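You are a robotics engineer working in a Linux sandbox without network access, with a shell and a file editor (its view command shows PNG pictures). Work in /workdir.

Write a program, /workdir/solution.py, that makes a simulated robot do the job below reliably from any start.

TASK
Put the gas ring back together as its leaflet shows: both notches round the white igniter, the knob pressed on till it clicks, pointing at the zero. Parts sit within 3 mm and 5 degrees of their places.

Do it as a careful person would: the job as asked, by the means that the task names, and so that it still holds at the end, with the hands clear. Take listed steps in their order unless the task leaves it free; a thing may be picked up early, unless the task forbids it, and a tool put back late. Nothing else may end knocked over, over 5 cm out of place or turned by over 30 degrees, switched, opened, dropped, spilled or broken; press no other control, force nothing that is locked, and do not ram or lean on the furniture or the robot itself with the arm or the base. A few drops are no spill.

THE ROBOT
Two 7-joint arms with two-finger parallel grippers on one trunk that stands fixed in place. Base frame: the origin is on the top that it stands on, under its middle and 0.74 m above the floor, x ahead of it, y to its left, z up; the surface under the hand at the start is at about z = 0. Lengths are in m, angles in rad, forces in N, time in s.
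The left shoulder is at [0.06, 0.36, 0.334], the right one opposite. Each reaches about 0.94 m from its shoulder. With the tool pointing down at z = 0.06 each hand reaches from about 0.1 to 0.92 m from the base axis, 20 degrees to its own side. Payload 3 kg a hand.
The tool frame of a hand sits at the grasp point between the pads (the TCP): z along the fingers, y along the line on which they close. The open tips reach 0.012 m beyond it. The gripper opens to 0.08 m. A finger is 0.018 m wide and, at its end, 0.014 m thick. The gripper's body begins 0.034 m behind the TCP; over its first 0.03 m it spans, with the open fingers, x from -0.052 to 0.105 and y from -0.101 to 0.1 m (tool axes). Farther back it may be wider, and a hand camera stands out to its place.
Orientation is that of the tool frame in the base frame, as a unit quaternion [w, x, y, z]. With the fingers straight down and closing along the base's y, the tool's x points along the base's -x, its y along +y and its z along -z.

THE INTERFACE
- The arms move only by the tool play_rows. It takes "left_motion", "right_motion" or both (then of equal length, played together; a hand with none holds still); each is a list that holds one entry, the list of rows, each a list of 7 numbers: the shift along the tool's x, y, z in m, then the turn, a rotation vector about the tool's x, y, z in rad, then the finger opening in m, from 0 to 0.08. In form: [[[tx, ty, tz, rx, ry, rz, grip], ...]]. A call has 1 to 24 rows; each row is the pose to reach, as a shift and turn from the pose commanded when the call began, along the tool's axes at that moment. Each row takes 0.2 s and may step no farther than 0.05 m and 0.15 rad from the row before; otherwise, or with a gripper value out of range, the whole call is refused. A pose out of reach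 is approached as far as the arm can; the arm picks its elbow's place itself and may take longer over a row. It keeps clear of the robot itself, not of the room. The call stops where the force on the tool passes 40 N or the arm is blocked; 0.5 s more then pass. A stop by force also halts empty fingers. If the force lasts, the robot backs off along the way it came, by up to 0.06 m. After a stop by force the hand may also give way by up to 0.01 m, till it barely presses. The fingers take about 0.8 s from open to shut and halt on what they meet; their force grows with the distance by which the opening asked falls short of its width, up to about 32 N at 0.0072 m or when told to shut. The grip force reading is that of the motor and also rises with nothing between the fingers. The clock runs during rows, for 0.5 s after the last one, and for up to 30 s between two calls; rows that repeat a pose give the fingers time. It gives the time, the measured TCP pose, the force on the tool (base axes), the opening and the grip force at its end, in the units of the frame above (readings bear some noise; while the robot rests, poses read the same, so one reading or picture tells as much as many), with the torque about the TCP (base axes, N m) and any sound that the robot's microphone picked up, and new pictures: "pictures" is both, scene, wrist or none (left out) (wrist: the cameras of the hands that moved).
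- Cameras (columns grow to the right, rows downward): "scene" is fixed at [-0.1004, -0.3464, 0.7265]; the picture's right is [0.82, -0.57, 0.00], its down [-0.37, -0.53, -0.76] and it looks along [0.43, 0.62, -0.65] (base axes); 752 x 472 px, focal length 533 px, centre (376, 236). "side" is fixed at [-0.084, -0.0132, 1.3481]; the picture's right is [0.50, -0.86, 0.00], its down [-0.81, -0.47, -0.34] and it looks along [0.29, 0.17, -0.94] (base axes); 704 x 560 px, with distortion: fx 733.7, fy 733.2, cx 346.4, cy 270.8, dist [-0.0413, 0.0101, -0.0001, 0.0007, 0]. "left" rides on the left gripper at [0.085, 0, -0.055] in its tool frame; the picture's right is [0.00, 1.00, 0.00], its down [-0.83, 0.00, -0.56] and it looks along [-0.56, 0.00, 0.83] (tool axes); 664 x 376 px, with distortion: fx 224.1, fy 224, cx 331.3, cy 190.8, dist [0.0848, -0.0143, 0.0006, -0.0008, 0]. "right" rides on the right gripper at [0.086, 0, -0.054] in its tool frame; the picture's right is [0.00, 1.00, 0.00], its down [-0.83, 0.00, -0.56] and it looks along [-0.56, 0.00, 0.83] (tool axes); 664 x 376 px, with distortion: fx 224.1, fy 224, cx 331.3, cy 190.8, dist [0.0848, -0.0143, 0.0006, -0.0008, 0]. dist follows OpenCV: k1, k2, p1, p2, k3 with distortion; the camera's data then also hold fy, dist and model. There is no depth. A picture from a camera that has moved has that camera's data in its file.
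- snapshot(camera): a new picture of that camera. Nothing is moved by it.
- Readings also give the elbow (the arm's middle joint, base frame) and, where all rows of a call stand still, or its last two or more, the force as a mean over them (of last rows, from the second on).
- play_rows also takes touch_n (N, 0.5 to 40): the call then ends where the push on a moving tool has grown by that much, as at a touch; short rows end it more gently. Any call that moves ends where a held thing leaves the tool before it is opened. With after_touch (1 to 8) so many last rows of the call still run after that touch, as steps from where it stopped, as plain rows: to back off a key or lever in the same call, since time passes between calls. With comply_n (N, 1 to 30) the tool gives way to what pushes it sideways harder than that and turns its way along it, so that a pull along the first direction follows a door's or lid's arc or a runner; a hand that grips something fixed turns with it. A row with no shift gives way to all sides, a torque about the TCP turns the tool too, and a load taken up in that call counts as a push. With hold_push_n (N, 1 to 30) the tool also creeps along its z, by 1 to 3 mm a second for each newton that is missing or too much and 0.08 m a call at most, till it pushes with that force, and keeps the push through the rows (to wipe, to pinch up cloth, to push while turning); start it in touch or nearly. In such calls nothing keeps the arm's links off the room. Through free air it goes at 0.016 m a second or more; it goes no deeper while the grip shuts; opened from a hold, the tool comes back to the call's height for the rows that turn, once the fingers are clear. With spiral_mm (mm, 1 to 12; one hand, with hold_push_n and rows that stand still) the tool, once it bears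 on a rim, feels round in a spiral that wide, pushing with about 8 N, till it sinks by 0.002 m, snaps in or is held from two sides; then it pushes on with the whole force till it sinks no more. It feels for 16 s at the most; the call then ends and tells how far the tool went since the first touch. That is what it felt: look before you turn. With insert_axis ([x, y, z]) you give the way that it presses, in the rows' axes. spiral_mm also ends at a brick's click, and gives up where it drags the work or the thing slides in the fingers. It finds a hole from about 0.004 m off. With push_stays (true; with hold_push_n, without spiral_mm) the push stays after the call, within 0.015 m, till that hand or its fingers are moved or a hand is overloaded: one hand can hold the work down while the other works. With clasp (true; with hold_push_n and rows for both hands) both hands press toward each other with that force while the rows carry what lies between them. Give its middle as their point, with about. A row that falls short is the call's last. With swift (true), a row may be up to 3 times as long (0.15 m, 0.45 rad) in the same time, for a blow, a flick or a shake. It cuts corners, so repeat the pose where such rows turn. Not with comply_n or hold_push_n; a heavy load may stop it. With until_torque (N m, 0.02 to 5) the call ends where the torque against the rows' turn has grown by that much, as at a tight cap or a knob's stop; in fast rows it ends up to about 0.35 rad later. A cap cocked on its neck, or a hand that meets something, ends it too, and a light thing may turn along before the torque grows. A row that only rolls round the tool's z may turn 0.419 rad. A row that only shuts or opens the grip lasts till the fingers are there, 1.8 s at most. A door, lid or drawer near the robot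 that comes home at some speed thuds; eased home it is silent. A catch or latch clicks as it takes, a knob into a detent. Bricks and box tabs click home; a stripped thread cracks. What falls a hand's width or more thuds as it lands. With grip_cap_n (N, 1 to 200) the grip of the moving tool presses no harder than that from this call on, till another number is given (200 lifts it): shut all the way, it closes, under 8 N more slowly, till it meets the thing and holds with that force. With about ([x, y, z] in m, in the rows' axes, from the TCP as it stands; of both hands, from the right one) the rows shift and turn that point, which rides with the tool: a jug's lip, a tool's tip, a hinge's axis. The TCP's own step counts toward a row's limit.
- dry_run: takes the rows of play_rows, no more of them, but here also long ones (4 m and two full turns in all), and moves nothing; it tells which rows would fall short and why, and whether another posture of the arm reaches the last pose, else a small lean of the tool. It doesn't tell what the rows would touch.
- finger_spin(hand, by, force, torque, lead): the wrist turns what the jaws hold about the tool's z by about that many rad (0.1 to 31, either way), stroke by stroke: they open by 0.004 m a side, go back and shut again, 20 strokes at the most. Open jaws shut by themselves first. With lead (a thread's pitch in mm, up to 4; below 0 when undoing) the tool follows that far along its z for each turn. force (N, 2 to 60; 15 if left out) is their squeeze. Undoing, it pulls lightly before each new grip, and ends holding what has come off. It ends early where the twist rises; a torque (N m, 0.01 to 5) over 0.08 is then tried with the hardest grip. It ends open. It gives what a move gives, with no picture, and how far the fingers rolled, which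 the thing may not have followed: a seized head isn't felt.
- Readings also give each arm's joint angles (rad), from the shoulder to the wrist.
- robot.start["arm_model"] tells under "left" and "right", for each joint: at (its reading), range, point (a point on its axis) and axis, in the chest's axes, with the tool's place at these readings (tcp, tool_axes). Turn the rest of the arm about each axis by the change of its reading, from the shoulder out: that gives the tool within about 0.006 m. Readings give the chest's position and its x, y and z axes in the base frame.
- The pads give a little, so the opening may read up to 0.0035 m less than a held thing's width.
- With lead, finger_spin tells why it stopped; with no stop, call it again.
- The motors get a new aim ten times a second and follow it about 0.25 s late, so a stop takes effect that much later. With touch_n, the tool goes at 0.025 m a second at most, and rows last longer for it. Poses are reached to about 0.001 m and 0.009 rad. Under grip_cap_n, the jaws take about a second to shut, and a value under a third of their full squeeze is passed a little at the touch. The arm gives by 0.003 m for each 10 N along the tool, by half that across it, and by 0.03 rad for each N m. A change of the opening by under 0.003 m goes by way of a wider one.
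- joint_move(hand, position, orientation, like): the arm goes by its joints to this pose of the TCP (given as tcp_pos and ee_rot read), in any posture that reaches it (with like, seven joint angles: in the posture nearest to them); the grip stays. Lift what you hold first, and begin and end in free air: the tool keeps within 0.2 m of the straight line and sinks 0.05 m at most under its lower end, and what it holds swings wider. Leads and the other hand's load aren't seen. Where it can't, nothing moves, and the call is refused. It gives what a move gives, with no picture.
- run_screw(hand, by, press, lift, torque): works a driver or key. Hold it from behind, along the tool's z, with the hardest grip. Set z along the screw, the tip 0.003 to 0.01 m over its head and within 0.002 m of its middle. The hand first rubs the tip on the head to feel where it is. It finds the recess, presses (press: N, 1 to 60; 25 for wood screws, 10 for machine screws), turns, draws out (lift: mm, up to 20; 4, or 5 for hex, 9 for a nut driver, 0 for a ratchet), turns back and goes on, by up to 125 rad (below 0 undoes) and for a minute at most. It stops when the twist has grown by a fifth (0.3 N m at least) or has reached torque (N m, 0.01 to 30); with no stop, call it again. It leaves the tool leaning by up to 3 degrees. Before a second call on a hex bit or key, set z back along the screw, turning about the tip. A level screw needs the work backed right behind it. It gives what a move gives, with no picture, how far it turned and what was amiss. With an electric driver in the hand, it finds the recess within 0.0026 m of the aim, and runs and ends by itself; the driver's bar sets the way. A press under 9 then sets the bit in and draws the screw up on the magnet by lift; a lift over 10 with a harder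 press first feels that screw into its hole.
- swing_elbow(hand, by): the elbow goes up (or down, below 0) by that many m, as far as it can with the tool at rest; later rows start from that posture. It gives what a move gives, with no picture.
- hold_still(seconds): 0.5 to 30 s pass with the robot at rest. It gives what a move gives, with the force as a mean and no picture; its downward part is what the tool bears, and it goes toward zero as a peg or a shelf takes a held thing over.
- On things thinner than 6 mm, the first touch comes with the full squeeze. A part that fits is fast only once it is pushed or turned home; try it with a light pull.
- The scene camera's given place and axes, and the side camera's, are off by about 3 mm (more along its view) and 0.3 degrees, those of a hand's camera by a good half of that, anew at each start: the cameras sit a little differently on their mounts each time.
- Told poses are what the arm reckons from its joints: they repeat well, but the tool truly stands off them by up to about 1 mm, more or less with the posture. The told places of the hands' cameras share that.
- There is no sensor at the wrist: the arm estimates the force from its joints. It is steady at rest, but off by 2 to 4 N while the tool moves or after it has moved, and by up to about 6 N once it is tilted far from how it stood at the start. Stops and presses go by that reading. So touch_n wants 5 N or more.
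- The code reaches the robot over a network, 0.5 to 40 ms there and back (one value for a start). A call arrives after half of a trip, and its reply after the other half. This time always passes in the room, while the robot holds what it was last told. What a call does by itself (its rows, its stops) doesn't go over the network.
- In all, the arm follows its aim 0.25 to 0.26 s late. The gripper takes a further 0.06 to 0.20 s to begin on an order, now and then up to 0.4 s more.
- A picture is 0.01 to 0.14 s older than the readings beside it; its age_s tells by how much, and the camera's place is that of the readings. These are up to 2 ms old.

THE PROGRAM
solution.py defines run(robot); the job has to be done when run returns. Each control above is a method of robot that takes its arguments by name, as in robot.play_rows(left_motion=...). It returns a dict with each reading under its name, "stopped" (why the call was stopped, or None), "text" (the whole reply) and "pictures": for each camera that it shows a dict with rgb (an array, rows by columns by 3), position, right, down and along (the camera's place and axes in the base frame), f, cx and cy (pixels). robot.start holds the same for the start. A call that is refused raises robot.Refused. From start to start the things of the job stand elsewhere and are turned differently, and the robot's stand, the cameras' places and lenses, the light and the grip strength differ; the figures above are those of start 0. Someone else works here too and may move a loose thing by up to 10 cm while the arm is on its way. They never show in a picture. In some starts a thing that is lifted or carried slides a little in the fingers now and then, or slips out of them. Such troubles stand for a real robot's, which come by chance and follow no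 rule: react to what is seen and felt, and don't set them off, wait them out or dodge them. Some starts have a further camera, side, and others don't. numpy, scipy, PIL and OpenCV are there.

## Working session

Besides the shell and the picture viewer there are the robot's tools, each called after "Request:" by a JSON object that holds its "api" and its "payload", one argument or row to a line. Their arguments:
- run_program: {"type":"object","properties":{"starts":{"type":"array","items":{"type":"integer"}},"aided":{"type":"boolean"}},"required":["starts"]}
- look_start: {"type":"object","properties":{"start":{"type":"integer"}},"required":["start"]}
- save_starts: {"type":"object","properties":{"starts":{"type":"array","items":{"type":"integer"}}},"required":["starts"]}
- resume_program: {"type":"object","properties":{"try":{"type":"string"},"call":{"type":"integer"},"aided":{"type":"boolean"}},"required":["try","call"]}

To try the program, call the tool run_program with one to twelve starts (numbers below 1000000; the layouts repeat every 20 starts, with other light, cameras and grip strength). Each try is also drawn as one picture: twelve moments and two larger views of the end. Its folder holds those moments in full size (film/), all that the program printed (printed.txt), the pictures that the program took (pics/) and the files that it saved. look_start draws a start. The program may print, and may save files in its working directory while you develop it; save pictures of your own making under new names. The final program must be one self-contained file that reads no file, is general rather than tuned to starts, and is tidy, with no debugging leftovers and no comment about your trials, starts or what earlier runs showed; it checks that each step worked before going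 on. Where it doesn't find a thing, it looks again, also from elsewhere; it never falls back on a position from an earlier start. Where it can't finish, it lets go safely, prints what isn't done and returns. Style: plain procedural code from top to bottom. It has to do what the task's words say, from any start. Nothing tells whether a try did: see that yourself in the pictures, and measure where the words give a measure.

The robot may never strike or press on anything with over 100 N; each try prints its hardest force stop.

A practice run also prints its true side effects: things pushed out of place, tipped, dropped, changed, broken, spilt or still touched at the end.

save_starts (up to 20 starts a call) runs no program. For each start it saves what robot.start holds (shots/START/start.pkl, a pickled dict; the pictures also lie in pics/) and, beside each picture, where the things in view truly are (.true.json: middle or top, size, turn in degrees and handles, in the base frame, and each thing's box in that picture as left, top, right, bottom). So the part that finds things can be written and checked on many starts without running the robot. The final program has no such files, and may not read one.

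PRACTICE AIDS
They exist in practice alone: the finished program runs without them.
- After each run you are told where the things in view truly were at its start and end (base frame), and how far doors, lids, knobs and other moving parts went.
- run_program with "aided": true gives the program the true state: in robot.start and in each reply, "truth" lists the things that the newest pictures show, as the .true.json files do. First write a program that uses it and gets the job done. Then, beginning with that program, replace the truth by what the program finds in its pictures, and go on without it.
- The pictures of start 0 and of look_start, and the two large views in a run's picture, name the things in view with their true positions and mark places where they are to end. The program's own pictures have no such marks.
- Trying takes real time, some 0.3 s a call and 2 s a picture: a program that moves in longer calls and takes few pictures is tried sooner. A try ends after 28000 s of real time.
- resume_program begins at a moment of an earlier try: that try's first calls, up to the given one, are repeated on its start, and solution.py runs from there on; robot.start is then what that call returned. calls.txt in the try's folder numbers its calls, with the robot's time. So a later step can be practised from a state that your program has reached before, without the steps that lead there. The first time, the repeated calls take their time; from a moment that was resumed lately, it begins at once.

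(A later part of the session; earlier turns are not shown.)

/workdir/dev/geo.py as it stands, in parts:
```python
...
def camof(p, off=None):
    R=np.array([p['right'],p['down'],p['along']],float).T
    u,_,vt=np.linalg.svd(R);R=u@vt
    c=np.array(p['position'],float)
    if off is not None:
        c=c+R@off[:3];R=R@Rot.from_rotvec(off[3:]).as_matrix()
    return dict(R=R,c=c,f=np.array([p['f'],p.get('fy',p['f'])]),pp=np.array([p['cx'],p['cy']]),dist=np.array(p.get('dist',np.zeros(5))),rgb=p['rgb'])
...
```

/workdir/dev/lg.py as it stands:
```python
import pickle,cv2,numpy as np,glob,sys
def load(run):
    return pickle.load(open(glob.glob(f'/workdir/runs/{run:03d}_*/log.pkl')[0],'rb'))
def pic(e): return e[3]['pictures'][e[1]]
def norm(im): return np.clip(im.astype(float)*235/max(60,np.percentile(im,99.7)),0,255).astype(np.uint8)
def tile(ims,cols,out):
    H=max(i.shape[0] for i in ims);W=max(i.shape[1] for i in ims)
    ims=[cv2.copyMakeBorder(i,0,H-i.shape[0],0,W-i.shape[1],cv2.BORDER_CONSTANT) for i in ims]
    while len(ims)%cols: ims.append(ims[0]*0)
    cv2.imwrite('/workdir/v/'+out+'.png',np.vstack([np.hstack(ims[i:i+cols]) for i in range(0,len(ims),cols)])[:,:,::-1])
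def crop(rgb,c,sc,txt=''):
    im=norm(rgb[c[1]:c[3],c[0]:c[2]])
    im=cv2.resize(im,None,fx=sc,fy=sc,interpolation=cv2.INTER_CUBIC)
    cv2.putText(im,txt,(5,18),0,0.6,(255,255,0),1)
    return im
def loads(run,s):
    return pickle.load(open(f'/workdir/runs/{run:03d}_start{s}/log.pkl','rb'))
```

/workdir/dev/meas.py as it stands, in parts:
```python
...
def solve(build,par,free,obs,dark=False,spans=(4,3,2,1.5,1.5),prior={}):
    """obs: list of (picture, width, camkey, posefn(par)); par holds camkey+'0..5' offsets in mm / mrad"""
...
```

View /workdir/v/a.png

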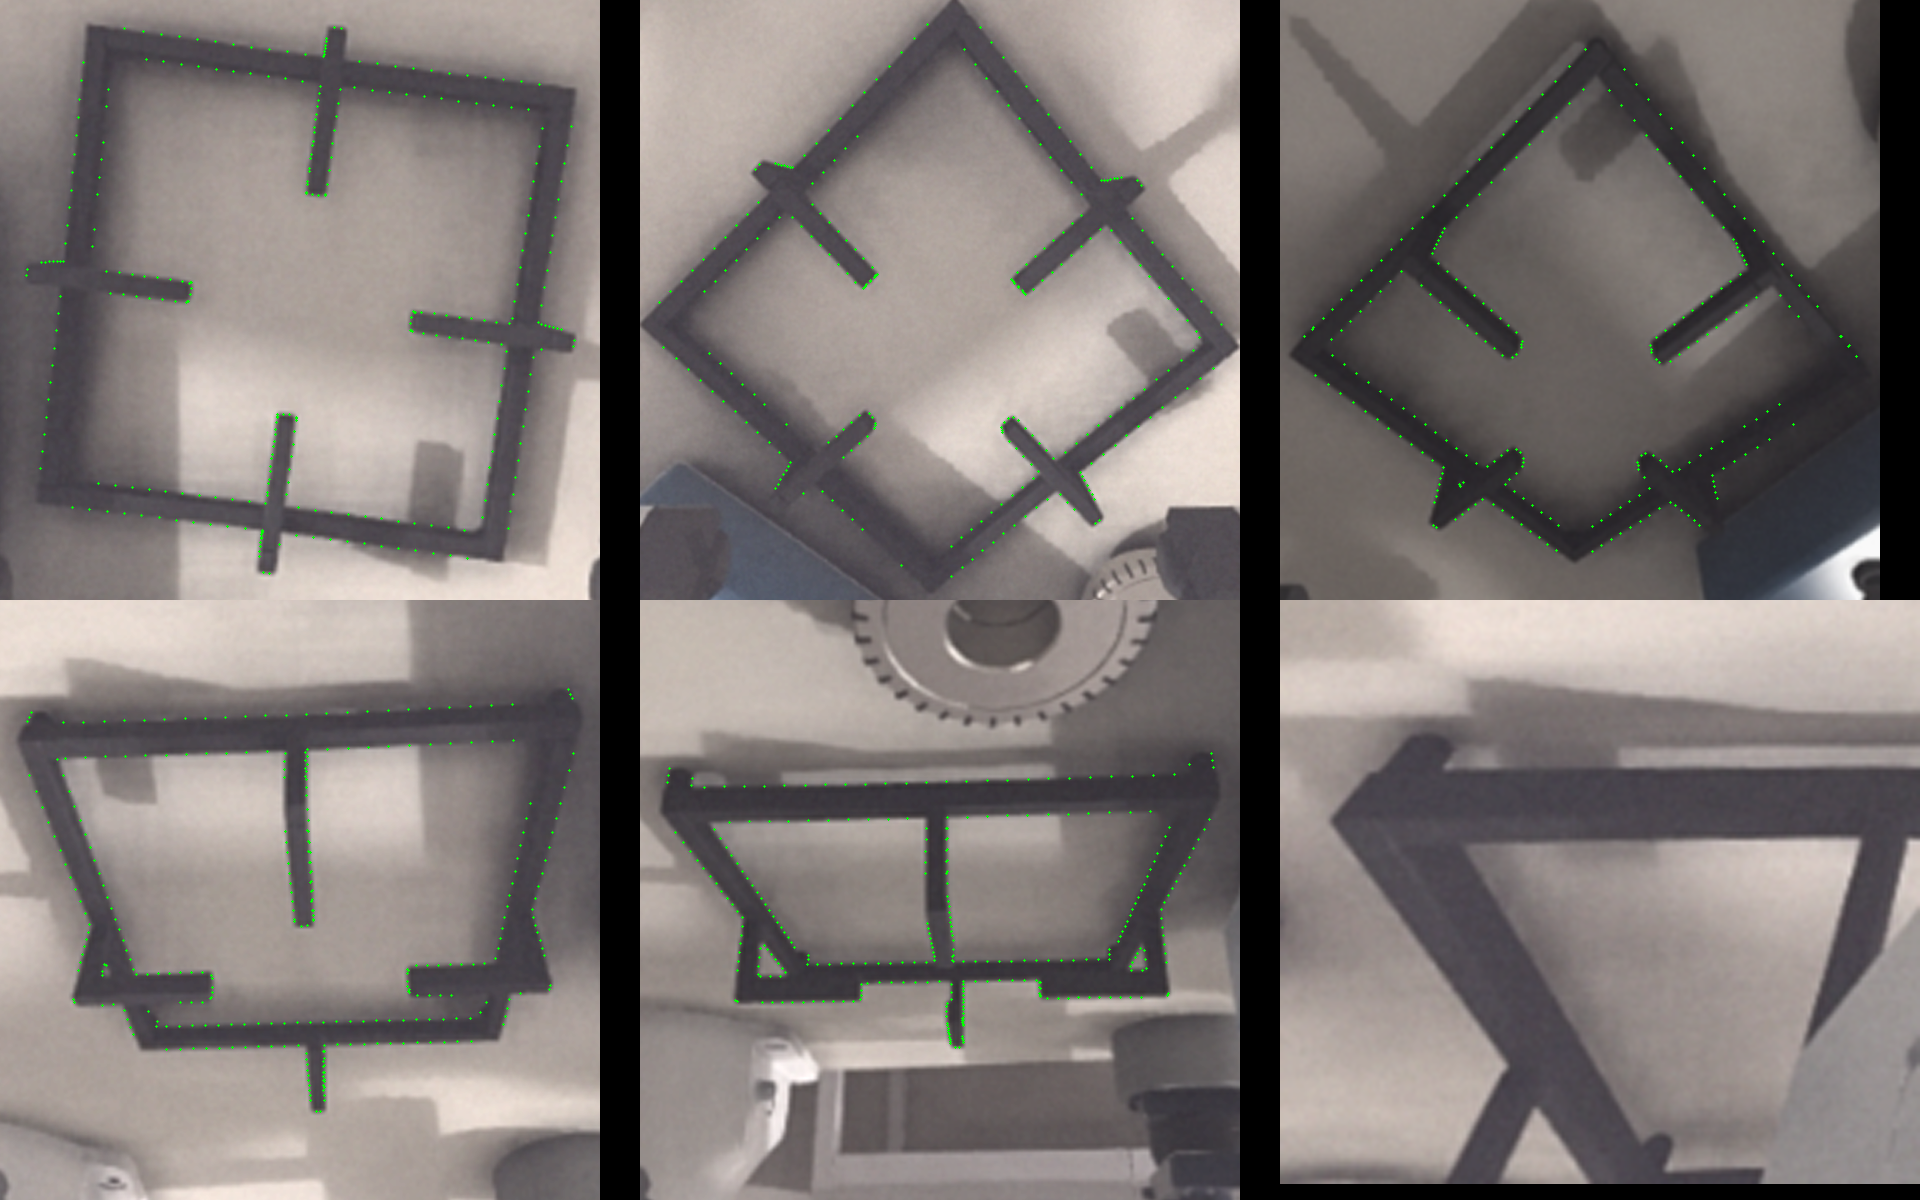

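View /workdir/v/b.png

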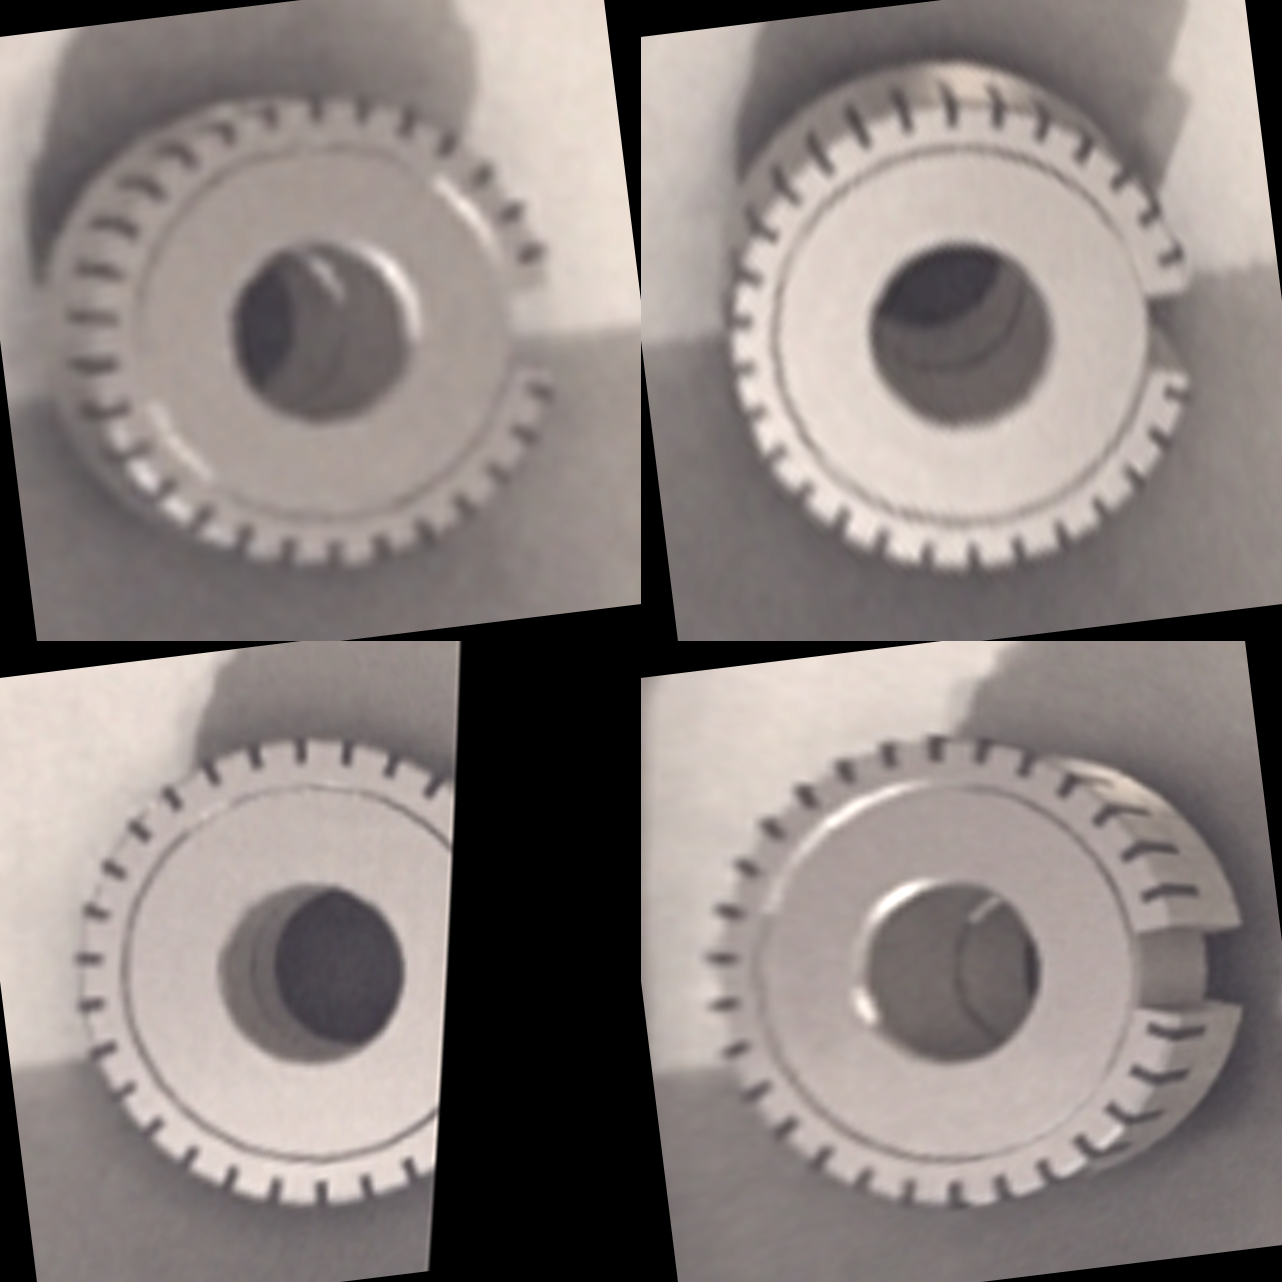

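```bash
mkdir -p /workdir/src; cd /workdir/src; df -h /workdir | tail -1; ls /workdir/runs/007_start15/pics | head -5; cat /workdir/runs/007_start15/pics/*left.json | head -c 700; echo; cat > a_geometry.py <<'E'
"""Put a gas ring back together in the order that its leaflet shows.

The hand cameras survey the table and find every thing by fitting its shape to the edges in
their pictures. Each part is picked up, lined up by sight over its seat, lowered by touch and
looked at again once it is let go. Poses are 4 x 4 matrices in the base frame, in metres.
"""
import itertools

import cv2
import numpy as np
from numpy.linalg import inv, norm
from scipy.signal import fftconvolve
from scipy.spatial.transform import Rotation

MM = 0.001
DEG = np.pi / 180


# ---------------------------------------------------------------- geometry

def frame(x=0.0, y=0.0, z=0.0, yaw=0.0, pitch=0.0, roll=0.0):
    pose = np.eye(4)
    pose[:3, :3] = Rotation.from_euler('ZYX', [yaw, pitch, roll]).as_matrix()
    pose[:3, 3] = x, y, z
    return pose


def pose_of_step(step):
    """The pose for a shift and a rotation vector, given as six numbers."""
    pose = frame(*step[:3])
    pose[:3, :3] = Rotation.from_rotvec(step[3:]).as_matrix()
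    return pose


def step_between(first, second):
    """The shift and rotation vector from one pose to another, in the axes of the first."""
    change = inv(first) @ second
    return np.r_[change[:3, 3], Rotation.from_matrix(change[:3, :3]).as_rotvec()]


def apply(pose, points):
    return points @ pose[:3, :3].T + pose[:3, 3]


def raised(pose, height):
    return frame(z=height) @ pose


def wrapped(angle, period=2 * np.pi):
    return (angle + period / 2) % period - period / 2


def unit(vectors):
    return vectors / (norm(vectors, axis=-1, keepdims=True) + 1e-12)


def block(x0, x1, y0, y1, z0, z1, turn=0):
    """A box in mm, turned about z by so many degrees: (kind, place, low, high)."""
    return 'block', frame(yaw=turn * DEG), np.array([x0, y0, z0]) * MM, np.array([x1, y1, z1]) * MM


def tube(inner, outer, z0, z1, x=0, y=0, notch=0):
    """An upright tube in mm, cut away for so many degrees to both sides of its x axis.

    Its bounds are those of the radius, of the angle from the x axis and of the height.
    """
    low = np.array([inner * MM if inner else -1, notch * DEG if notch else -1, z0 * MM])
    return 'tube', frame(x * MM, y * MM), low, np.array([outer * MM, 4, z1 * MM])


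def inside(solids, points):
    found = np.zeros(points.shape[:-1], bool)
    for kind, place, low, high in solids:
        local = apply(inv(place), points)
        if kind == 'tube':
            flat = local[..., 0] + 1j * local[..., 1]
            local = np.stack([abs(flat), abs(np.angle(flat)), local[..., 2]], -1)
        found |= ((local >= low) & (local <= high)).all(-1)
    return found


def blocked(solids, eye, rays, grow=0.0):
    """Which of the lines from eye to eye + ray meet a solid; notches count as filled."""
    found = np.zeros(len(rays), bool)
    for kind, place, low, high in solids:
        start = apply(inv(place), eye)
        way = rays @ place[:3, :3] + 1e-12
        one, other = (low - grow - start) / way, (high + grow - start) / way
        enter, leave = np.minimum(one, other).clip(0), np.maximum(one, other).clip(None, 1)
        if kind == 'block':
            found |= enter.max(1) < leave.min(1)
            continue
        speed = (way[:, :2] ** 2).sum(1)
        nearest = -way[:, :2] @ start[:2] / speed
        miss = start[:2] @ start[:2] - nearest ** 2 * speed
        outer, inner = (np.sqrt((max(radius, 0) ** 2 - miss).clip(0) / speed)
                        for radius in (high[0] + grow, low[0] - grow))
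        enter = np.maximum(enter[:, 2], nearest - outer)
        leave = np.minimum(leave[:, 2], nearest + outer)
        found |= (enter < leave) & ((enter < nearest - inner) | (leave > nearest + inner))
    return found


# ---------------------------------------------------------------- shapes

# An edge sample is a row of seven: its point, its direction and how it shows in a picture.
CREASE, OUTLINE, DARK_LINE, BRIGHT_LINE = range(4)


def line_samples(start, end, look):
    start, end = np.array(start), np.array(end)
    count = int(np.clip(norm(end - start) / (2.5 * MM), 2, 36))
    return np.array([[*(start + (end - start) * (i + 0.5) / count), *unit(end - start), look]
                     for i in range(count)])


def arc_samples(radius, z, start, end, look):
    count = int(np.clip(abs(end - start) * radius / (2 * MM), 5, 100))
    angles = start + (end - start) * (np.arange(count) + 0.5) / count
    sense = np.sign(end - start)
    return np.array([[radius * c, radius * s, z, -s * sense, c * sense, 0, look]
                     for c, s in zip(np.cos(angles), np.sin(angles))])


def moved_samples(pose, samples):
    return np.c_[apply(pose, samples[:, :3]), samples[:, 3:6] @ pose[:3, :3].T, samples[:, 6]]


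def edges_of(solids, look):
    """Samples on the edges of the joined solids; level ones have the material on their left."""
    found = []
    for kind, place, (a0, b0, z0), (a1, b1, z1) in solids:
        pieces = []
        if kind == 'block':
            corners = [(a0, b0), (a1, b0), (a1, b1), (a0, b1)]
            sides = list(zip(corners, corners[1:] + corners[:1]))
            pieces += [line_samples([*c, z0], [*c, z1], look) for c in corners]
        else:
            cut = max(b0, 0)
            left, right = np.array([[np.cos(cut), np.sin(cut)], [np.cos(cut), -np.sin(cut)]])
            sides = [(a0 * left, a1 * left), (a1 * right, a0 * right)] if cut else []
            pieces += [arc_samples(a1, z, cut, 2 * np.pi - cut, look) for z in (z0, z1)]
            pieces += [arc_samples(a0, z, 2 * np.pi - cut, cut, look) for z in (z0, z1) if a0 > 0]
        pieces += [line_samples([*p, z], [*q, z], look) for p, q in sides for z in (z0, z1)]
        found.append(moved_samples(place, np.vstack(pieces)))
    samples = np.vstack(found)
    upright = abs(samples[:, 5:6]) > 0.5
    u = np.where(upright, [1, 0, 0], [0, 0, 1])
    v = np.cross(samples[:, 3:6], u)
    filled = sum(inside(solids, samples[:, :3] + 0.2 * MM * (i * u + j * v)).astype(int)
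                 for i in (-1, 1) for j in (-1, 1))
    return samples[filled % 2 == 1]


def make_shape(solids, edges, face, symmetry, tint=None, marks=None):
    """face: height in mm of the edges to search for. symmetry: the turn in degrees that changes
    nothing, 0 for any. tint: the mix of colour channels that is lower on the thing than round
    it. marks: the samples that tell how a round thing is turned.
    """
    outline = edges[abs(edges[:, 2] - face * MM) < 0.01 * MM]
    return {'solids': solids, 'edges': edges if marks is None else np.vstack([edges, marks]),
            'outline': outline, 'face': face * MM, 'symmetry': symmetry * DEG, 'tint': tint,
            'marks': marks, 'radius': norm(edges[:, :2], axis=1).max(), 'top': edges[:, 2].max()}


def build_shapes():
    """Each part stands on z = 0 and is turned as it will be on the stove, whose origin is under
    the burner, with x toward the igniter and y away from the knob.
    """
    quarters = (0, 90, 180, 270)
    dark, blue, red = np.array([[1 / 3, 1 / 3, 1 / 3], [1, 0, -1], [-1, 1, 0]], np.float32)

    body = [block(-98, 98, -146.5, 94.4, 0.8, 57.2)]
    fittings = [tube(15.2, 20.9, 57.8, 73.8), tube(0, 2.3, 57.8, 83, x=28),
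                tube(0, 8.7, 57.8, 64.2, y=-119.1), tube(0, 2.6, 64.2, 80.2, y=-119.1)]
    fittings += [tube(0, 7.9, 57.8, 63.8, x, y) for x in (-78, 78) for y in (-78, 78)]
    stove_edges = np.vstack([edges_of(body, OUTLINE), edges_of(fittings, CREASE)])

    pan = [tube(22.6, 33, 0, 2.2, notch=11.2), tube(33, 60, 0, 2.2), tube(60, 62, 0, 13)]
    pan_edges = edges_of(pan, CREASE)
    pan_edges = pan_edges[pan_edges[:, 2] > MM]
    in_notch = abs(norm(pan_edges[:, :2], axis=1) - 29 * MM) < 6 * MM

    crown = [tube(11.3, 14.1, 0, 9.6), tube(11.3, 23.5, 9.6, 22),
             tube(23.5, 28.5, 9.6, 22, notch=11.2)]
    slot = line_samples([26.2 * MM, 0, 22 * MM], [28.6 * MM, 0, 22 * MM], DARK_LINE)
    slots = np.vstack([moved_samples(frame(yaw=a * DEG), slot) for a in range(20, 345, 12)])

    cap = [tube(0, 9.1, 0, 7.2), tube(0, 28.7, 7.2, 12.7), tube(0, 19, 12.7, 13.9)]

    support = [tube(0, 3, 0, 9.5, x, y) for x in (-78, 78) for y in (-78, 78)]
    star = [tube(18.4, 24.7, 7.9, 12)]
    for turn in quarters:
        support += [block(74.6, 81.4, -81.4, 81.4, 9.5, 17.4, turn),
                    block(74.9, 81.1, -2.9, 2.9, 17.4, 42.2, turn),
                    block(34.3, 81.1, -2.9, 2.9, 42.2, 50.6, turn)]
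        star += [block(20, 52, -6.9, 6.9, 7.9, 12, turn), block(41, 52, 4.3, 6.9, 0, 7.9, turn),
                 block(41, 52, -6.9, -4.3, 0, 7.9, turn)]

    collar = [tube(10, 19.5, 0, 8)]

    knob = [tube(0, 17.8, 0, 20.7), tube(0, 16.5, 20.7, 22)]
    pointer = line_samples([-4 * MM, 0, 22 * MM], [-15.5 * MM, 0, 22 * MM], BRIGHT_LINE)

    return {
        'stove': make_shape(body + fittings, stove_edges, 57.2, 360, blue),
        'pan': make_shape(pan, pan_edges[~in_notch], 13, 360, marks=pan_edges[in_notch]),
        'crown': make_shape(crown, edges_of(crown, CREASE), 22, 360, marks=slots),
        'cap': make_shape(cap, edges_of(cap, OUTLINE), 12.7, 0, dark),
        'support': make_shape(support, edges_of(support, OUTLINE), 17.4, 90, dark),
        'star': make_shape(star, edges_of(star, CREASE), 12, 90),
        'collar': make_shape(collar, edges_of(collar, OUTLINE), 8, 0, red),
        'knob': make_shape(knob, edges_of(knob, OUTLINE), 20.7, 360, dark, pointer),
    }


SHAPES = build_shapes()


def finger_solids(width):
    """The fingers at this opening and the underside of the gripper's body, in the tool frame."""
    half = width / 2 / MM
    solids = [block(-19, 19, -104, 104, -70, -35)]
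    for turn in (0, 180):
        solids += [block(-9, 9, half, half + 14, -7, 12, turn),
                   block(-10, 10, half + 5, half + 20, -15, -6, turn),
                   block(-10, 10, half + 9, half + 25, -23, -14, turn),
                   block(-11, 11, half + 7, half + 27, -40, -22, turn)]
    return solids


E
cat > b_vision.py <<'E'
# ---------------------------------------------------------------- seeing

HANDS = ('left', 'right')
CAMERA_MOUNT = frame(0.085, 0, -0.0551, yaw=90 * DEG, roll=-np.arcsin(0.5622))

# How far a fit may move a thing: mm along its x, y and z, then degrees about them.
SPREAD_UNITS = np.array([MM, MM, MM, DEG, DEG, DEG])
LYING = np.array([10, 10, 1, 0, 0, 10]) * SPREAD_UNITS
LOOSE = np.array([5, 5, 5, 5, 5, 5]) * SPREAD_UNITS
KNOWN = np.array([1.5, 1.5, 1, 0.3, 0.3, 0.4]) * SPREAD_UNITS
FIRM = np.array([0.2, 0.2, 0.1, 0.15, 0.15, 0.5]) * SPREAD_UNITS
MOUNT_SPREAD = np.array([2, 2, 3, 0.2, 0.2, 0.2]) * SPREAD_UNITS


def make_view(world, hand, picture, width):
    """A hand camera's picture without its distortion, with the tool's pose at that moment."""
    lens = np.array([[picture['f'], 0, picture['cx']],
                     [0, picture.get('fy', picture['f']), picture['cy']], [0, 0, 1]], float)
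    rgb = np.asarray(picture['rgb'], np.float32)
    lookup = cv2.initUndistortRectifyMap(lens, np.array(picture.get('dist', [0] * 5), float),
                                         None, lens, rgb.shape[1::-1], cv2.CV_32FC1)
    valid = cv2.remap(np.ones(rgb.shape[:2], np.uint8), *lookup, cv2.INTER_NEAREST)
    camera = frame(*picture['position'])
    axes = np.array([picture['right'], picture['down'], picture['along']], float).T
    camera[:3, :3] = Rotation.from_matrix(axes).as_matrix()
    return {'hand': hand, 'width': width, 'lens': lens, 'mounts': world['mounts'],
            'tool': camera @ inv(CAMERA_MOUNT),
            'image': blur(cv2.remap(rgb, *lookup, cv2.INTER_CUBIC), 0.6).clip(0),
            'valid': cv2.erode(valid, np.ones((11, 11)), borderValue=0) > 0}


def blur(image, sigma):
    return cv2.GaussianBlur(image, (0, 0), sigma)


def camera_of(view):
    return view['tool'] @ view['mounts'][view['hand']]


def project(view, pose, points):
    seen = apply(inv(camera_of(view)) @ pose, points) @ view['lens'].T
    return np.where(seen[:, 2:] > 0.01, seen[:, :2] / seen[:, 2:].clip(0.01), -1)


def visible(view, pose, points, others):
    """Which points of a thing are in the picture and hidden by neither fingers nor others."""
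    column, row = project(view, pose, points).astype(int).T
    rows, columns = view['valid'].shape
    seen = view['valid'][row.clip(0, rows - 1), column.clip(0, columns - 1)]
    screens = [(SHAPES[name]['solids'], place) for name, place in others.items()]
    for solids, place in screens + [(finger_solids(view['width']), view['tool'])]:
        eye = (inv(place) @ camera_of(view))[:3, 3]
        rays = apply(inv(place) @ pose, points[seen]) - eye
        seen[seen] = ~blocked(solids, eye, rays - 3 * MM * unit(rays), 0.5 * MM)
    return seen


def edge_profiles(view, shape, samples, pose, others, offsets):
    """How strongly the picture shows each visible sample, at these offsets across it in pixels.

    Returns the samples' indices, pixels, normals and strengths from 0 to 1.
    """
    eye = (inv(pose) @ camera_of(view))[:3, 3]
    index = np.flatnonzero(visible(view, pose, samples[:, :3], others))
    index = index[~blocked(shape['solids'], eye, samples[index, :3] - eye, -0.2 * MM)]
    rays = unit(samples[index, :3] - eye)
    aside = 0.002 * unit(np.cross(samples[index, 3:6], rays))
    outward = (blocked(shape['solids'], eye, rays - aside).astype(int)
               - blocked(shape['solids'], eye, rays + aside))
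    keep = (samples[index, 6] != OUTLINE) | (outward != 0)
    index, outward = index[keep], outward[keep, None]
    points, directions, look = samples[index, :3], samples[index, 3:6], samples[index, 6:]
    pixels = project(view, pose, points)
    along = unit(project(view, pose, points + 0.1 * MM * directions) - pixels)
    normals = along[:, ::-1] * [1, -1]
    if not len(index):
        return index, pixels, normals, np.zeros((0, len(offsets)))

    def colours(shift, smear):
        spots = (pixels + shift * normals)[:, None] + offsets[:, None] * normals[:, None]
        return sum(cv2.remap(view['image'], np.float32(spots + k * smear[:, None]), None,
                             cv2.INTER_CUBIC) for k in (-1, 0, 1)) / 3

    before, after = colours(-0.5, along), colours(0.5, along)
    rise = after - before
    contrast = np.sqrt((rise ** 2).mean(2) + 6 * rise.var(2))
    if shape['tint'] is not None:
        contrast = np.where(look == OUTLINE, rise @ shape['tint'] * outward, contrast)
    if (look >= DARK_LINE).any():
        beside = project(view, pose, points + 2.2 * MM * np.cross(directions, [0, 0, 1]))
        width = abs(((beside - pixels) * normals).sum(1, keepdims=True)).clip(1.5)
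        left, middle, right = (colours(k * width, normals * width / 4).mean(2) for k in (-1, 0, 1))
        sign = np.where(look == DARK_LINE, -1, 1)
        ridge = sign * (middle - (left + right) / 2) - 0.35 * abs(left - right)
        contrast = np.where(look >= DARK_LINE, ridge, contrast)
    contrast = contrast.clip(0)
    return index, pixels, normals, contrast / (contrast + 2 + 0.04 * after.mean((1, 2))[:, None])


def match_edges(view, shape, pose, others, span):
    """The picture's best edge within span pixels of each visible sample.

    Returns the samples' points, the edges as planes through the camera, and their strengths.
    """
    offsets = np.arange(-span, span + 0.1, 0.25)
    index, pixels, normals, power = edge_profiles(view, shape, shape['edges'], pose, others, offsets)
    left, middle, right = power[:, :-2], power[:, 1:-1], power[:, 2:]
    peaks = middle * ((middle >= left) & (middle > right))
    best = (peaks * np.exp(-0.5 * (offsets[1:-1] / span) ** 2)).argmax(1)
    left, middle, right, peaks = (a[np.arange(len(best)), best] for a in (left, middle, right, peaks))
    fraction = (right - left) / (2 * (2 * middle - left - right).clip(1e-6))
    found = pixels + normals * (offsets[best + 1] + 0.25 * fraction.clip(-1, 1))[:, None]
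    planes = np.c_[normals, -(normals * found).sum(1)] @ view['lens']
    return shape['edges'][index, :3], planes, ((peaks - 0.2) / 0.25).clip(0, 1)


def fit(name, views, pose, spread, others, spans=(5, 3, 1.5), calibrate=False):
    """Move a thing's pose till its edges lie on those in the views; with calibrate, move the
    cameras on their mounts too. Returns the pose and the share of its edges that were found.
    """
    spread = np.r_[spread, MOUNT_SPREAD * calibrate, MOUNT_SPREAD * calibrate]
    total = np.zeros(18)
    for span in spans:
        matches = [match_edges(view, SHAPES[name], pose, others, span) for view in views]
        for scale in (0.8, 0.4, 0.25, 0.25):
            normal, pull, agreed = np.eye(18), -total, []
            for view, (points, planes, strength) in zip(views, matches):
                to_camera = inv(camera_of(view)) @ pose
                seen = apply(to_camera, points)
                slope = planes / seen[:, 2:]
                error = (slope * seen).sum(1)
                own = slope @ to_camera[:3, :3]
                mount = -np.c_[slope, np.cross(seen, slope)]
                rates = np.hstack([own, np.cross(points, own)]
                                  + [mount * (view['hand'] == hand) for hand in HANDS]) * spread
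                weight = strength / (1 + (error / (scale * span)) ** 2)
                normal = normal + rates.T * weight @ rates
                pull = pull - rates.T * weight @ error
                agreed += list(strength * np.exp(-(error / 0.9) ** 4))
            step = np.linalg.solve(normal, pull)
            total += step
            steps = (step * spread).reshape(3, 6)
            pose = pose @ pose_of_step(steps[0])
            for hand, change in zip(HANDS, steps[1:]):
                views[0]['mounts'][hand] = views[0]['mounts'][hand] @ pose_of_step(change)
    return pose, sum(agreed) / (len(agreed) + 5)


def turn_to_marks(name, views, pose, others):
    """Turn a round part about its axis so that its notch, slots or pointer match the views.

    Also returns by how much that turn beats every clearly different one.
    """
    shape = SHAPES[name]
    if shape['marks'] is None:
        return pose, 1.0
    angles = np.arange(360) * DEG
    samples = np.vstack([moved_samples(frame(yaw=angle), shape['marks']) for angle in angles])
    score = np.zeros(len(samples))
    for view in views:
        index, _, _, power = edge_profiles(view, shape, samples, pose, others, np.zeros(1))
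        score[index] += power[:, 0] - 0.25
    score = score.reshape(360, -1).sum(1) / len(views)
    best = angles[score.argmax()]
    rivals = abs(wrapped(angles - best)) > (8 if name == 'crown' else 20) * DEG
    return pose @ frame(yaw=best), score.max() - score[rivals].max()


def past_fingers(view):
    """The mask of the pixels that show the room and not the hand."""
    if 'open' not in view:
        rows, columns = view['valid'].shape
        row, column = np.mgrid[2:rows:4, 2:columns:4]
        mount = view['mounts'][view['hand']]
        rays = np.dstack([column, row, np.ones_like(row)]) @ (mount[:3, :3] @ inv(view['lens'])).T
        hand = blocked(finger_solids(view['width']), mount[:3, 3], rays.reshape(-1, 3), 3.5 * MM)
        hand = cv2.resize(np.float32(hand.reshape(row.shape)), (columns, rows))
        view['open'] = np.float32(view['valid'] & (hand == 0))
    return view['open']


def flatten(view, image, grid, z):
    """Lay an image of this view onto a level grid (corner, cell, counts) at height z."""
    corner, cell, counts = grid
    cells = np.array([[0, cell, corner[0]], [cell, 0, corner[1]], [0, 0, z], [0, 0, 1]])
    return cv2.warpPerspective(image, view['lens'] @ inv(camera_of(view))[:3] @ cells,
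                               (int(counts[1]), int(counts[0])),
                               flags=cv2.INTER_LINEAR | cv2.WARP_INVERSE_MAP)


def grid_points(grid):
    corner, cell, counts = grid
    return corner + cell * np.dstack(np.indices(counts))


def likely_poses(name, views, low, high, floor):
    """The places between two corners where a thing lying level on this floor best explains
    the edges that the views agree on.
    """
    shape = SHAPES[name]
    cell = 6 * MM if name == 'stove' else 2 * MM
    grid = np.array(low), cell, ((np.array(high) - low) / cell).astype(int)
    spots = grid_points(grid)
    signed = shape['tint'] is not None
    field, weights = 0, 1e-6
    for view in views:
        levels = np.log(view['image'] + 15)
        levels = levels @ shape['tint'] if signed else levels.mean(2)
        flat = flatten(view, np.dstack([levels, past_fingers(view)]), grid, floor + shape['face'])
        along_x, along_y = np.gradient(blur(flat[..., 0], 0.6))
        slope = along_x + 1j * along_y
        eye = camera_of(view)[:3, 3]
        weight = cv2.erode(flat[..., 1], np.ones((5, 5))) > 0.99
        weight = weight / (((spots - eye[:2]) ** 2).sum(2) + eye[2] ** 2) ** 3
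        direction = np.exp(1j * np.angle(slope) * (1 if signed else 2))
        field = field + weight * direction * abs(slope) / (abs(slope) + (0.1 if signed else 0.03))
        weights = weights + weight
    field = np.complex64(field / weights)
    half = int(shape['radius'] / cell) + 2
    turns = shape['marks'] is None and shape['symmetry']
    angles = np.arange(0, shape['symmetry'], 1.5 * cell / shape['radius']) if turns else [0.0]
    peaks = []
    for angle in angles:
        outline = moved_samples(frame(yaw=angle), shape['outline'])
        kernel = np.zeros((2 * half + 1, 2 * half + 1), np.complex64)
        np.add.at(kernel, tuple(np.rint(half - outline[:, :2] / cell).astype(int).T),
                  (outline[:, 4] + 1j * outline[:, 3]) ** (1 if signed else 2) / len(outline))
        score = np.float32(fftconvolve(field, kernel, 'same').real)
        tops = (score == cv2.dilate(score, np.ones((7, 7)))) & (score > max(0.08, score.max() / 2))
        peaks += [(value, *spot, angle) for value, spot in zip(score[tops], spots[tops])]
    poses = []
    for _, x, y, angle in sorted(peaks, reverse=True):
        if len(poses) < 6 and all(norm(pose[:2, 3] - [x, y]) > 4 * cell for pose in poses):
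            poses.append(frame(x, y, floor, angle))
    return poses


def best_views(name, views, pose, others, count):
    """The views that show the most of a thing from nearest by."""
    def worth(view):
        share = visible(view, pose, SHAPES[name]['outline'][::3, :3], others).mean()
        return share ** 2 / norm(camera_of(view)[:3, 3] - pose[:3, 3])
    return sorted(views, key=worth, reverse=True)[:count]


E
cat > ../dev/t1.py <<'E'
import sys,time,json,glob
sys.path.insert(0,'/workdir/dev')
from lg import *
exec(open('/workdir/src/a_geometry.py').read()+open('/workdir/src/b_vision.py').read())
NM={'stove':'gas ring','pan':'drip pan','crown':'burner crown','cap':'burner cap','support':'pan support','star':'coffee pot star','collar':'knob collar','knob':'gas knob'}
print(CAMERA_MOUNT.round(3),{k:(len(v['edges']),len(v['outline'])) for k,v in SHAPES.items()})
for s in (0,7,11,12,13,14):
    L=loads(6,s);T={}
    for e in L:
        for t in e[2]['truth']: T[t['name']]=t
    world={'mounts':{h:CAMERA_MOUNT for h in HANDS}}
    V=[make_view(world,e[1],pic(e),0.08) for e in L]
    others={}
    print('---',s)
    for n in NM:
        t0=time.time()
        vs=V[:2] if n=='stove' else V
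        lo,hi=((0.05,-0.6),(0.7,0.8)) if n=='stove' else ((-0.03,y-0.6),(0.75,y+0.55))
        R=[]
        for p in likely_poses(n,vs,lo,hi,0):
            bv=best_views(n,vs,p,others,3)
            p,q=fit(n,bv,p,LYING,others,(6,3,1.5) if n=='stove' else (3,1.5));R.append((q,p,bv))
        q,p,bv=max(R,key=lambda r:r[0]);m=0
        if n=='stove':
            p,q=fit(n,V,p,LYING*[1,1,0,1,1,1],{},(5,3,2,1.5),True);y=p[1,3];others={'stove':p}
            print([ (step_between(CAMERA_MOUNT,world['mounts'][h])*1000).round(1).tolist() for h in HANDS])
        else: p,m=turn_to_marks(n,bv,p,others)
        t=T[NM[n]]
        print(n,np.round([r[0] for r in R],2),'err',((p[:3,3]-[*t['centre'][:2],0])*1000).round(1),round(np.degrees(wrapped(np.arctan2(p[1,0],p[0,0])-t['yaw']*DEG,SHAPES[n]['symmetry'] or 1e-9)),1),'m %.2f t %.1f'%(m,time.time()-t0))
E
python ../dev/t1.py
```

```text
/dev/vda        252G  1.8G   80G   3% /
000_left.json
000_left.png
000_right.json
000_right.png
000_scene.json
{"position": [0.5041, -0.0347, 0.3892], "right": [-0.0004, 1.0, -0.0028], "down": [0.8269, 0.0019, 0.5623], "along": [0.5623, -0.0021, -0.827], "f": 224.1, "cx": 331.3, "cy": 190.8, "fy": 224.0, "dist": [0.0848, -0.0143, 0.0006, -0.0008, 0], "model": "radial", "age_s": 0.019}{"position": [0.4, 0.1999, 0.3303], "right": [1.0, -0.0026, 0.0013], "down": [-0.0012, 0.0054, 1.0], "along": [-0.0026, -1.0, 0.0054], "f": 224.1, "cx": 331.3, "cy": 190.8, "fy": 224.0, "dist": [0.0848, -0.0143, 0.0006, -0.0008, 0], "model": "radial", "age_s": 0.027}{"position": [0.4, 0.1998, 0.3303], "right": [1.0, -0.0027, 0.0013], "down": [-0.0012, 0.0053, 1.0], "along": [-0.0027, -1.0, 0.0053], "f": 224.1, "cx": 331.
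[[ 0.    -0.827 -0.562  0.085]
 [ 1.     0.     0.     0.   ]
 [ 0.    -0.562  0.827 -0.055]
 [ 0.     0.     0.     1.   ]] {'stove': (876, 144), 'pan': (380, 200), 'crown': (396, 126), 'cap': (354, 149), 'support': (1200, 320), 'star': (646, 215), 'collar': (184, 92), 'knob': (216, 106)}
--- 0
[[1.0, 1.7, -1.5, -1.0, -1.3, -2.8], [-0.5, 3.5, -3.1, -2.2, -3.3, -5.6]]
stove [0.82 0.33 0.19 0.23 0.21 0.19] err [17.1 -0.2 -1.6] 0.0 m 0.00 t 0.8
pan [0.76 0.29 0.37] err [ 2.2 -0.8  0.7] 1.4 m 4.70 t 0.7
crown [0.84 0.37 0.38 0.34 0.32 0.37] err [ 1.1  0.1 -1.8] -0.2 m 0.40 t 0.8
cap [0.31 0.29 0.97 0.71 0.78 0.44] err [ 1.5 -0.6 -1.7] 0.0 m 1.00 t 0.5
support [0.96 0.21 0.4  0.34 0.16 0.23] err [ 1.5 -0.1 -3.3] -0.0 m 1.00 t 1.4
star [0.83 0.2  0.36 0.26 0.28 0.27] err [ 0.8 -1.2 -0.4] 0.6 m 1.00 t 1.0
collar [0.78] err [ 0.7 -1.1  1.1] 0.0 m 1.00 t 0.3
knob [0.85 0.34 0.31 0.33 0.37 0.28] err [ 1.8 -0.9  0.1] 0.4 m 3.13 t 0.5
--- 7
[[-0.1, -1.8, 0.5, -0.0, 2.4, -4.1], [0.2, -0.5, -0.8, -1.0, 2.1, 0.3]]
stove [0.84 0.3  0.14 0.16 0.16 0.16] err [14.7  0.6 -0.6] -0.0 m 0.00 t 0.9
pan [0.67 0.25 0.3 ] err [-1.   1.7 -0.2] -2.4 m 3.23 t 0.7
crown [0.62 0.41 0.49 0.37 0.34 0.3 ] err [-1.4 -0.4 -0.8] -12.0 m 0.11 t 0.8
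cap [0.98 0.22 0.75 0.24 0.67 0.37] err [-1.1  0.6 -0.2] 0.0 m 1.00 t 0.5
support [0.95 0.13 0.18 0.24 0.18 0.24] err [-1.   0.8 -1.4] -0.2 m 1.00 t 1.3
star [0.73 0.23 0.31 0.27 0.31 0.22] err [-1.   0.5 -0.5] 0.4 m 1.00 t 0.9
collar [0.84] err [-1.2  0.4  1.2] 0.0 m 1.00 t 0.3
knob [0.87 0.29 0.44 0.3  0.27 0.35] err [-1.4  0.9  0.1] -0.3 m 3.26 t 0.5
--- 11
[[0.2, 1.2, 0.8, -0.3, 1.4, 1.3], [0.1, 0.9, -3.1, -2.7, 0.2, 2.3]]
stove [0.28 0.77 0.12 0.17 0.13 0.12] err [16.1 -2.7  0.5] 0.0 m 0.00 t 0.8
pan [0.58 0.4 ] err [ 0.8 -2.5  0.4] 1.2 m 1.67 t 0.7
crown [0.81 0.38 0.4  0.36 0.39 0.35] err [ 0.4 -2.8 -0. ] 0.1 m 0.20 t 0.9
cap [0.27 0.9  0.71 0.39 0.36 0.64] err [ 0.4 -3.2 -0.2] -0.0 m 1.00 t 0.5
support [0.97 0.21 0.23 0.3  0.21 0.16] err [ 0.6 -2.9 -1.1] 0.0 m 1.00 t 1.2
star [0.86 0.19 0.23 0.22 0.28 0.23] err [-0.4 -3.   0. ] 0.2 m 1.00 t 0.9
collar [0.85] err [ 0.5 -3.1  1.7] 0.0 m 1.00 t 0.3
knob [0.89 0.58 0.38 0.29 0.16 0.33] err [ 0.4 -3.   0.6] -1.0 m 2.88 t 0.5
--- 12
[[-1.4, -1.0, 1.2, -4.3, -1.8, -0.3], [0.8, -1.0, 2.8, -6.3, -3.9, 3.9]]
stove [0.29 0.74 0.13 0.19 0.18 0.16] err [16.5 -1.1 -3. ] 0.1 m 0.00 t 0.9
pan [0.61 0.25] err [ 0.7 -1.  -1.5] 3.1 m 2.54 t 0.7
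crown [0.77 0.42 0.33 0.33 0.3  0.29] err [ 0.2 -1.7 -2.2] -11.8 m 0.03 t 0.8
cap [0.29 0.92 0.32 0.35 0.58 0.24] err [ 0.5 -1.5 -1.7] -0.0 m 1.00 t 0.5
support [0.95 0.26 0.23 0.13 0.15 0.19] err [ 0.1 -1.6 -4.4] -0.0 m 1.00 t 1.2
star [0.66 0.27 0.21 0.25 0.36 0.2 ] err [ 1.4 -0.8 -1.7] 0.2 m 1.00 t 0.9
collar [0.92] err [-0.2 -2.3  0.2] 0.0 m 1.00 t 0.3
knob [0.93 0.28 0.26 0.25 0.22 0.39] err [ 0.6 -0.9 -1.1] -0.2 m 3.21 t 0.5
--- 13
[[0.2, 2.1, 0.6, 3.6, 1.7, -0.7], [0.4, 1.5, -0.1, -4.0, 1.2, 1.0]]
stove [0.3  0.77 0.14 0.09 0.15 0.23] err [17.1  0.4 -1.3] 0.0 m 0.00 t 0.9
pan [0.67] err [ 1.9  0.8 -0.4] -2.5 m 4.81 t 0.6
crown [0.57 0.51 0.41 0.34 0.33 0.32] err [0.5 0.5 0.2] -25.4 m 0.01 t 0.8
cap [0.22 0.81 0.32 0.79 0.31 0.78] err [ 1.3  1.2 -0.7] -0.0 m 1.00 t 0.5
support [0.95 0.31 0.33 0.2  0.22 0.12] err [ 1.   0.7 -1.4] -0.1 m 1.00 t 1.2
star [0.78 0.25 0.28 0.25 0.32 0.25] err [ 0.9 -0.2 -0.3] 0.3 m 1.00 t 0.8
collar [0.81] err [0.5 0.2 0.5] 0.0 m 1.00 t 0.3
knob [0.87 0.32 0.23 0.45 0.32 0.33] err [0.8 0.7 0. ] -1.5 m 3.23 t 0.5
--- 14
[[-0.5, -1.6, 1.7, -4.1, 1.9, -1.0], [0.5, 0.0, 0.9, -2.4, 3.9, 1.9]]
stove [0.33 0.83 0.16 0.21 0.16 0.19] err [15.   0.7 -0.1] 0.1 m 0.00 t 0.9
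pan [0.61 0.41 0.25 0.28] err [0.6 2.  0. ] -1.5 m 2.64 t 0.7
crown [0.8  0.42 0.57 0.41 0.36 0.42] err [-1.3  0.9  0. ] -12.1 m 0.05 t 0.8
cap [0.98 0.28 0.24 0.77 0.3  0.82] err [-2.   0.6  0.5] 0.0 m 1.00 t 0.5
support [0.95 0.26 0.13 0.19 0.12 0.15] err [-0.7  0.2 -1.1] -0.3 m 1.00 t 1.2
star [0.73 0.24 0.21 0.23 0.39 0.21] err [-0.5  1.  -0.1] -0.3 m 1.00 t 0.8
collar [0.8] err [-0.7  0.9  1.1] 0.0 m 1.00 t 0.3
knob [0.82 0.47 0.21 0.27 0.38 0.28] err [-0.1  1.3  0.3] 0.1 m 3.03 t 0.5
```

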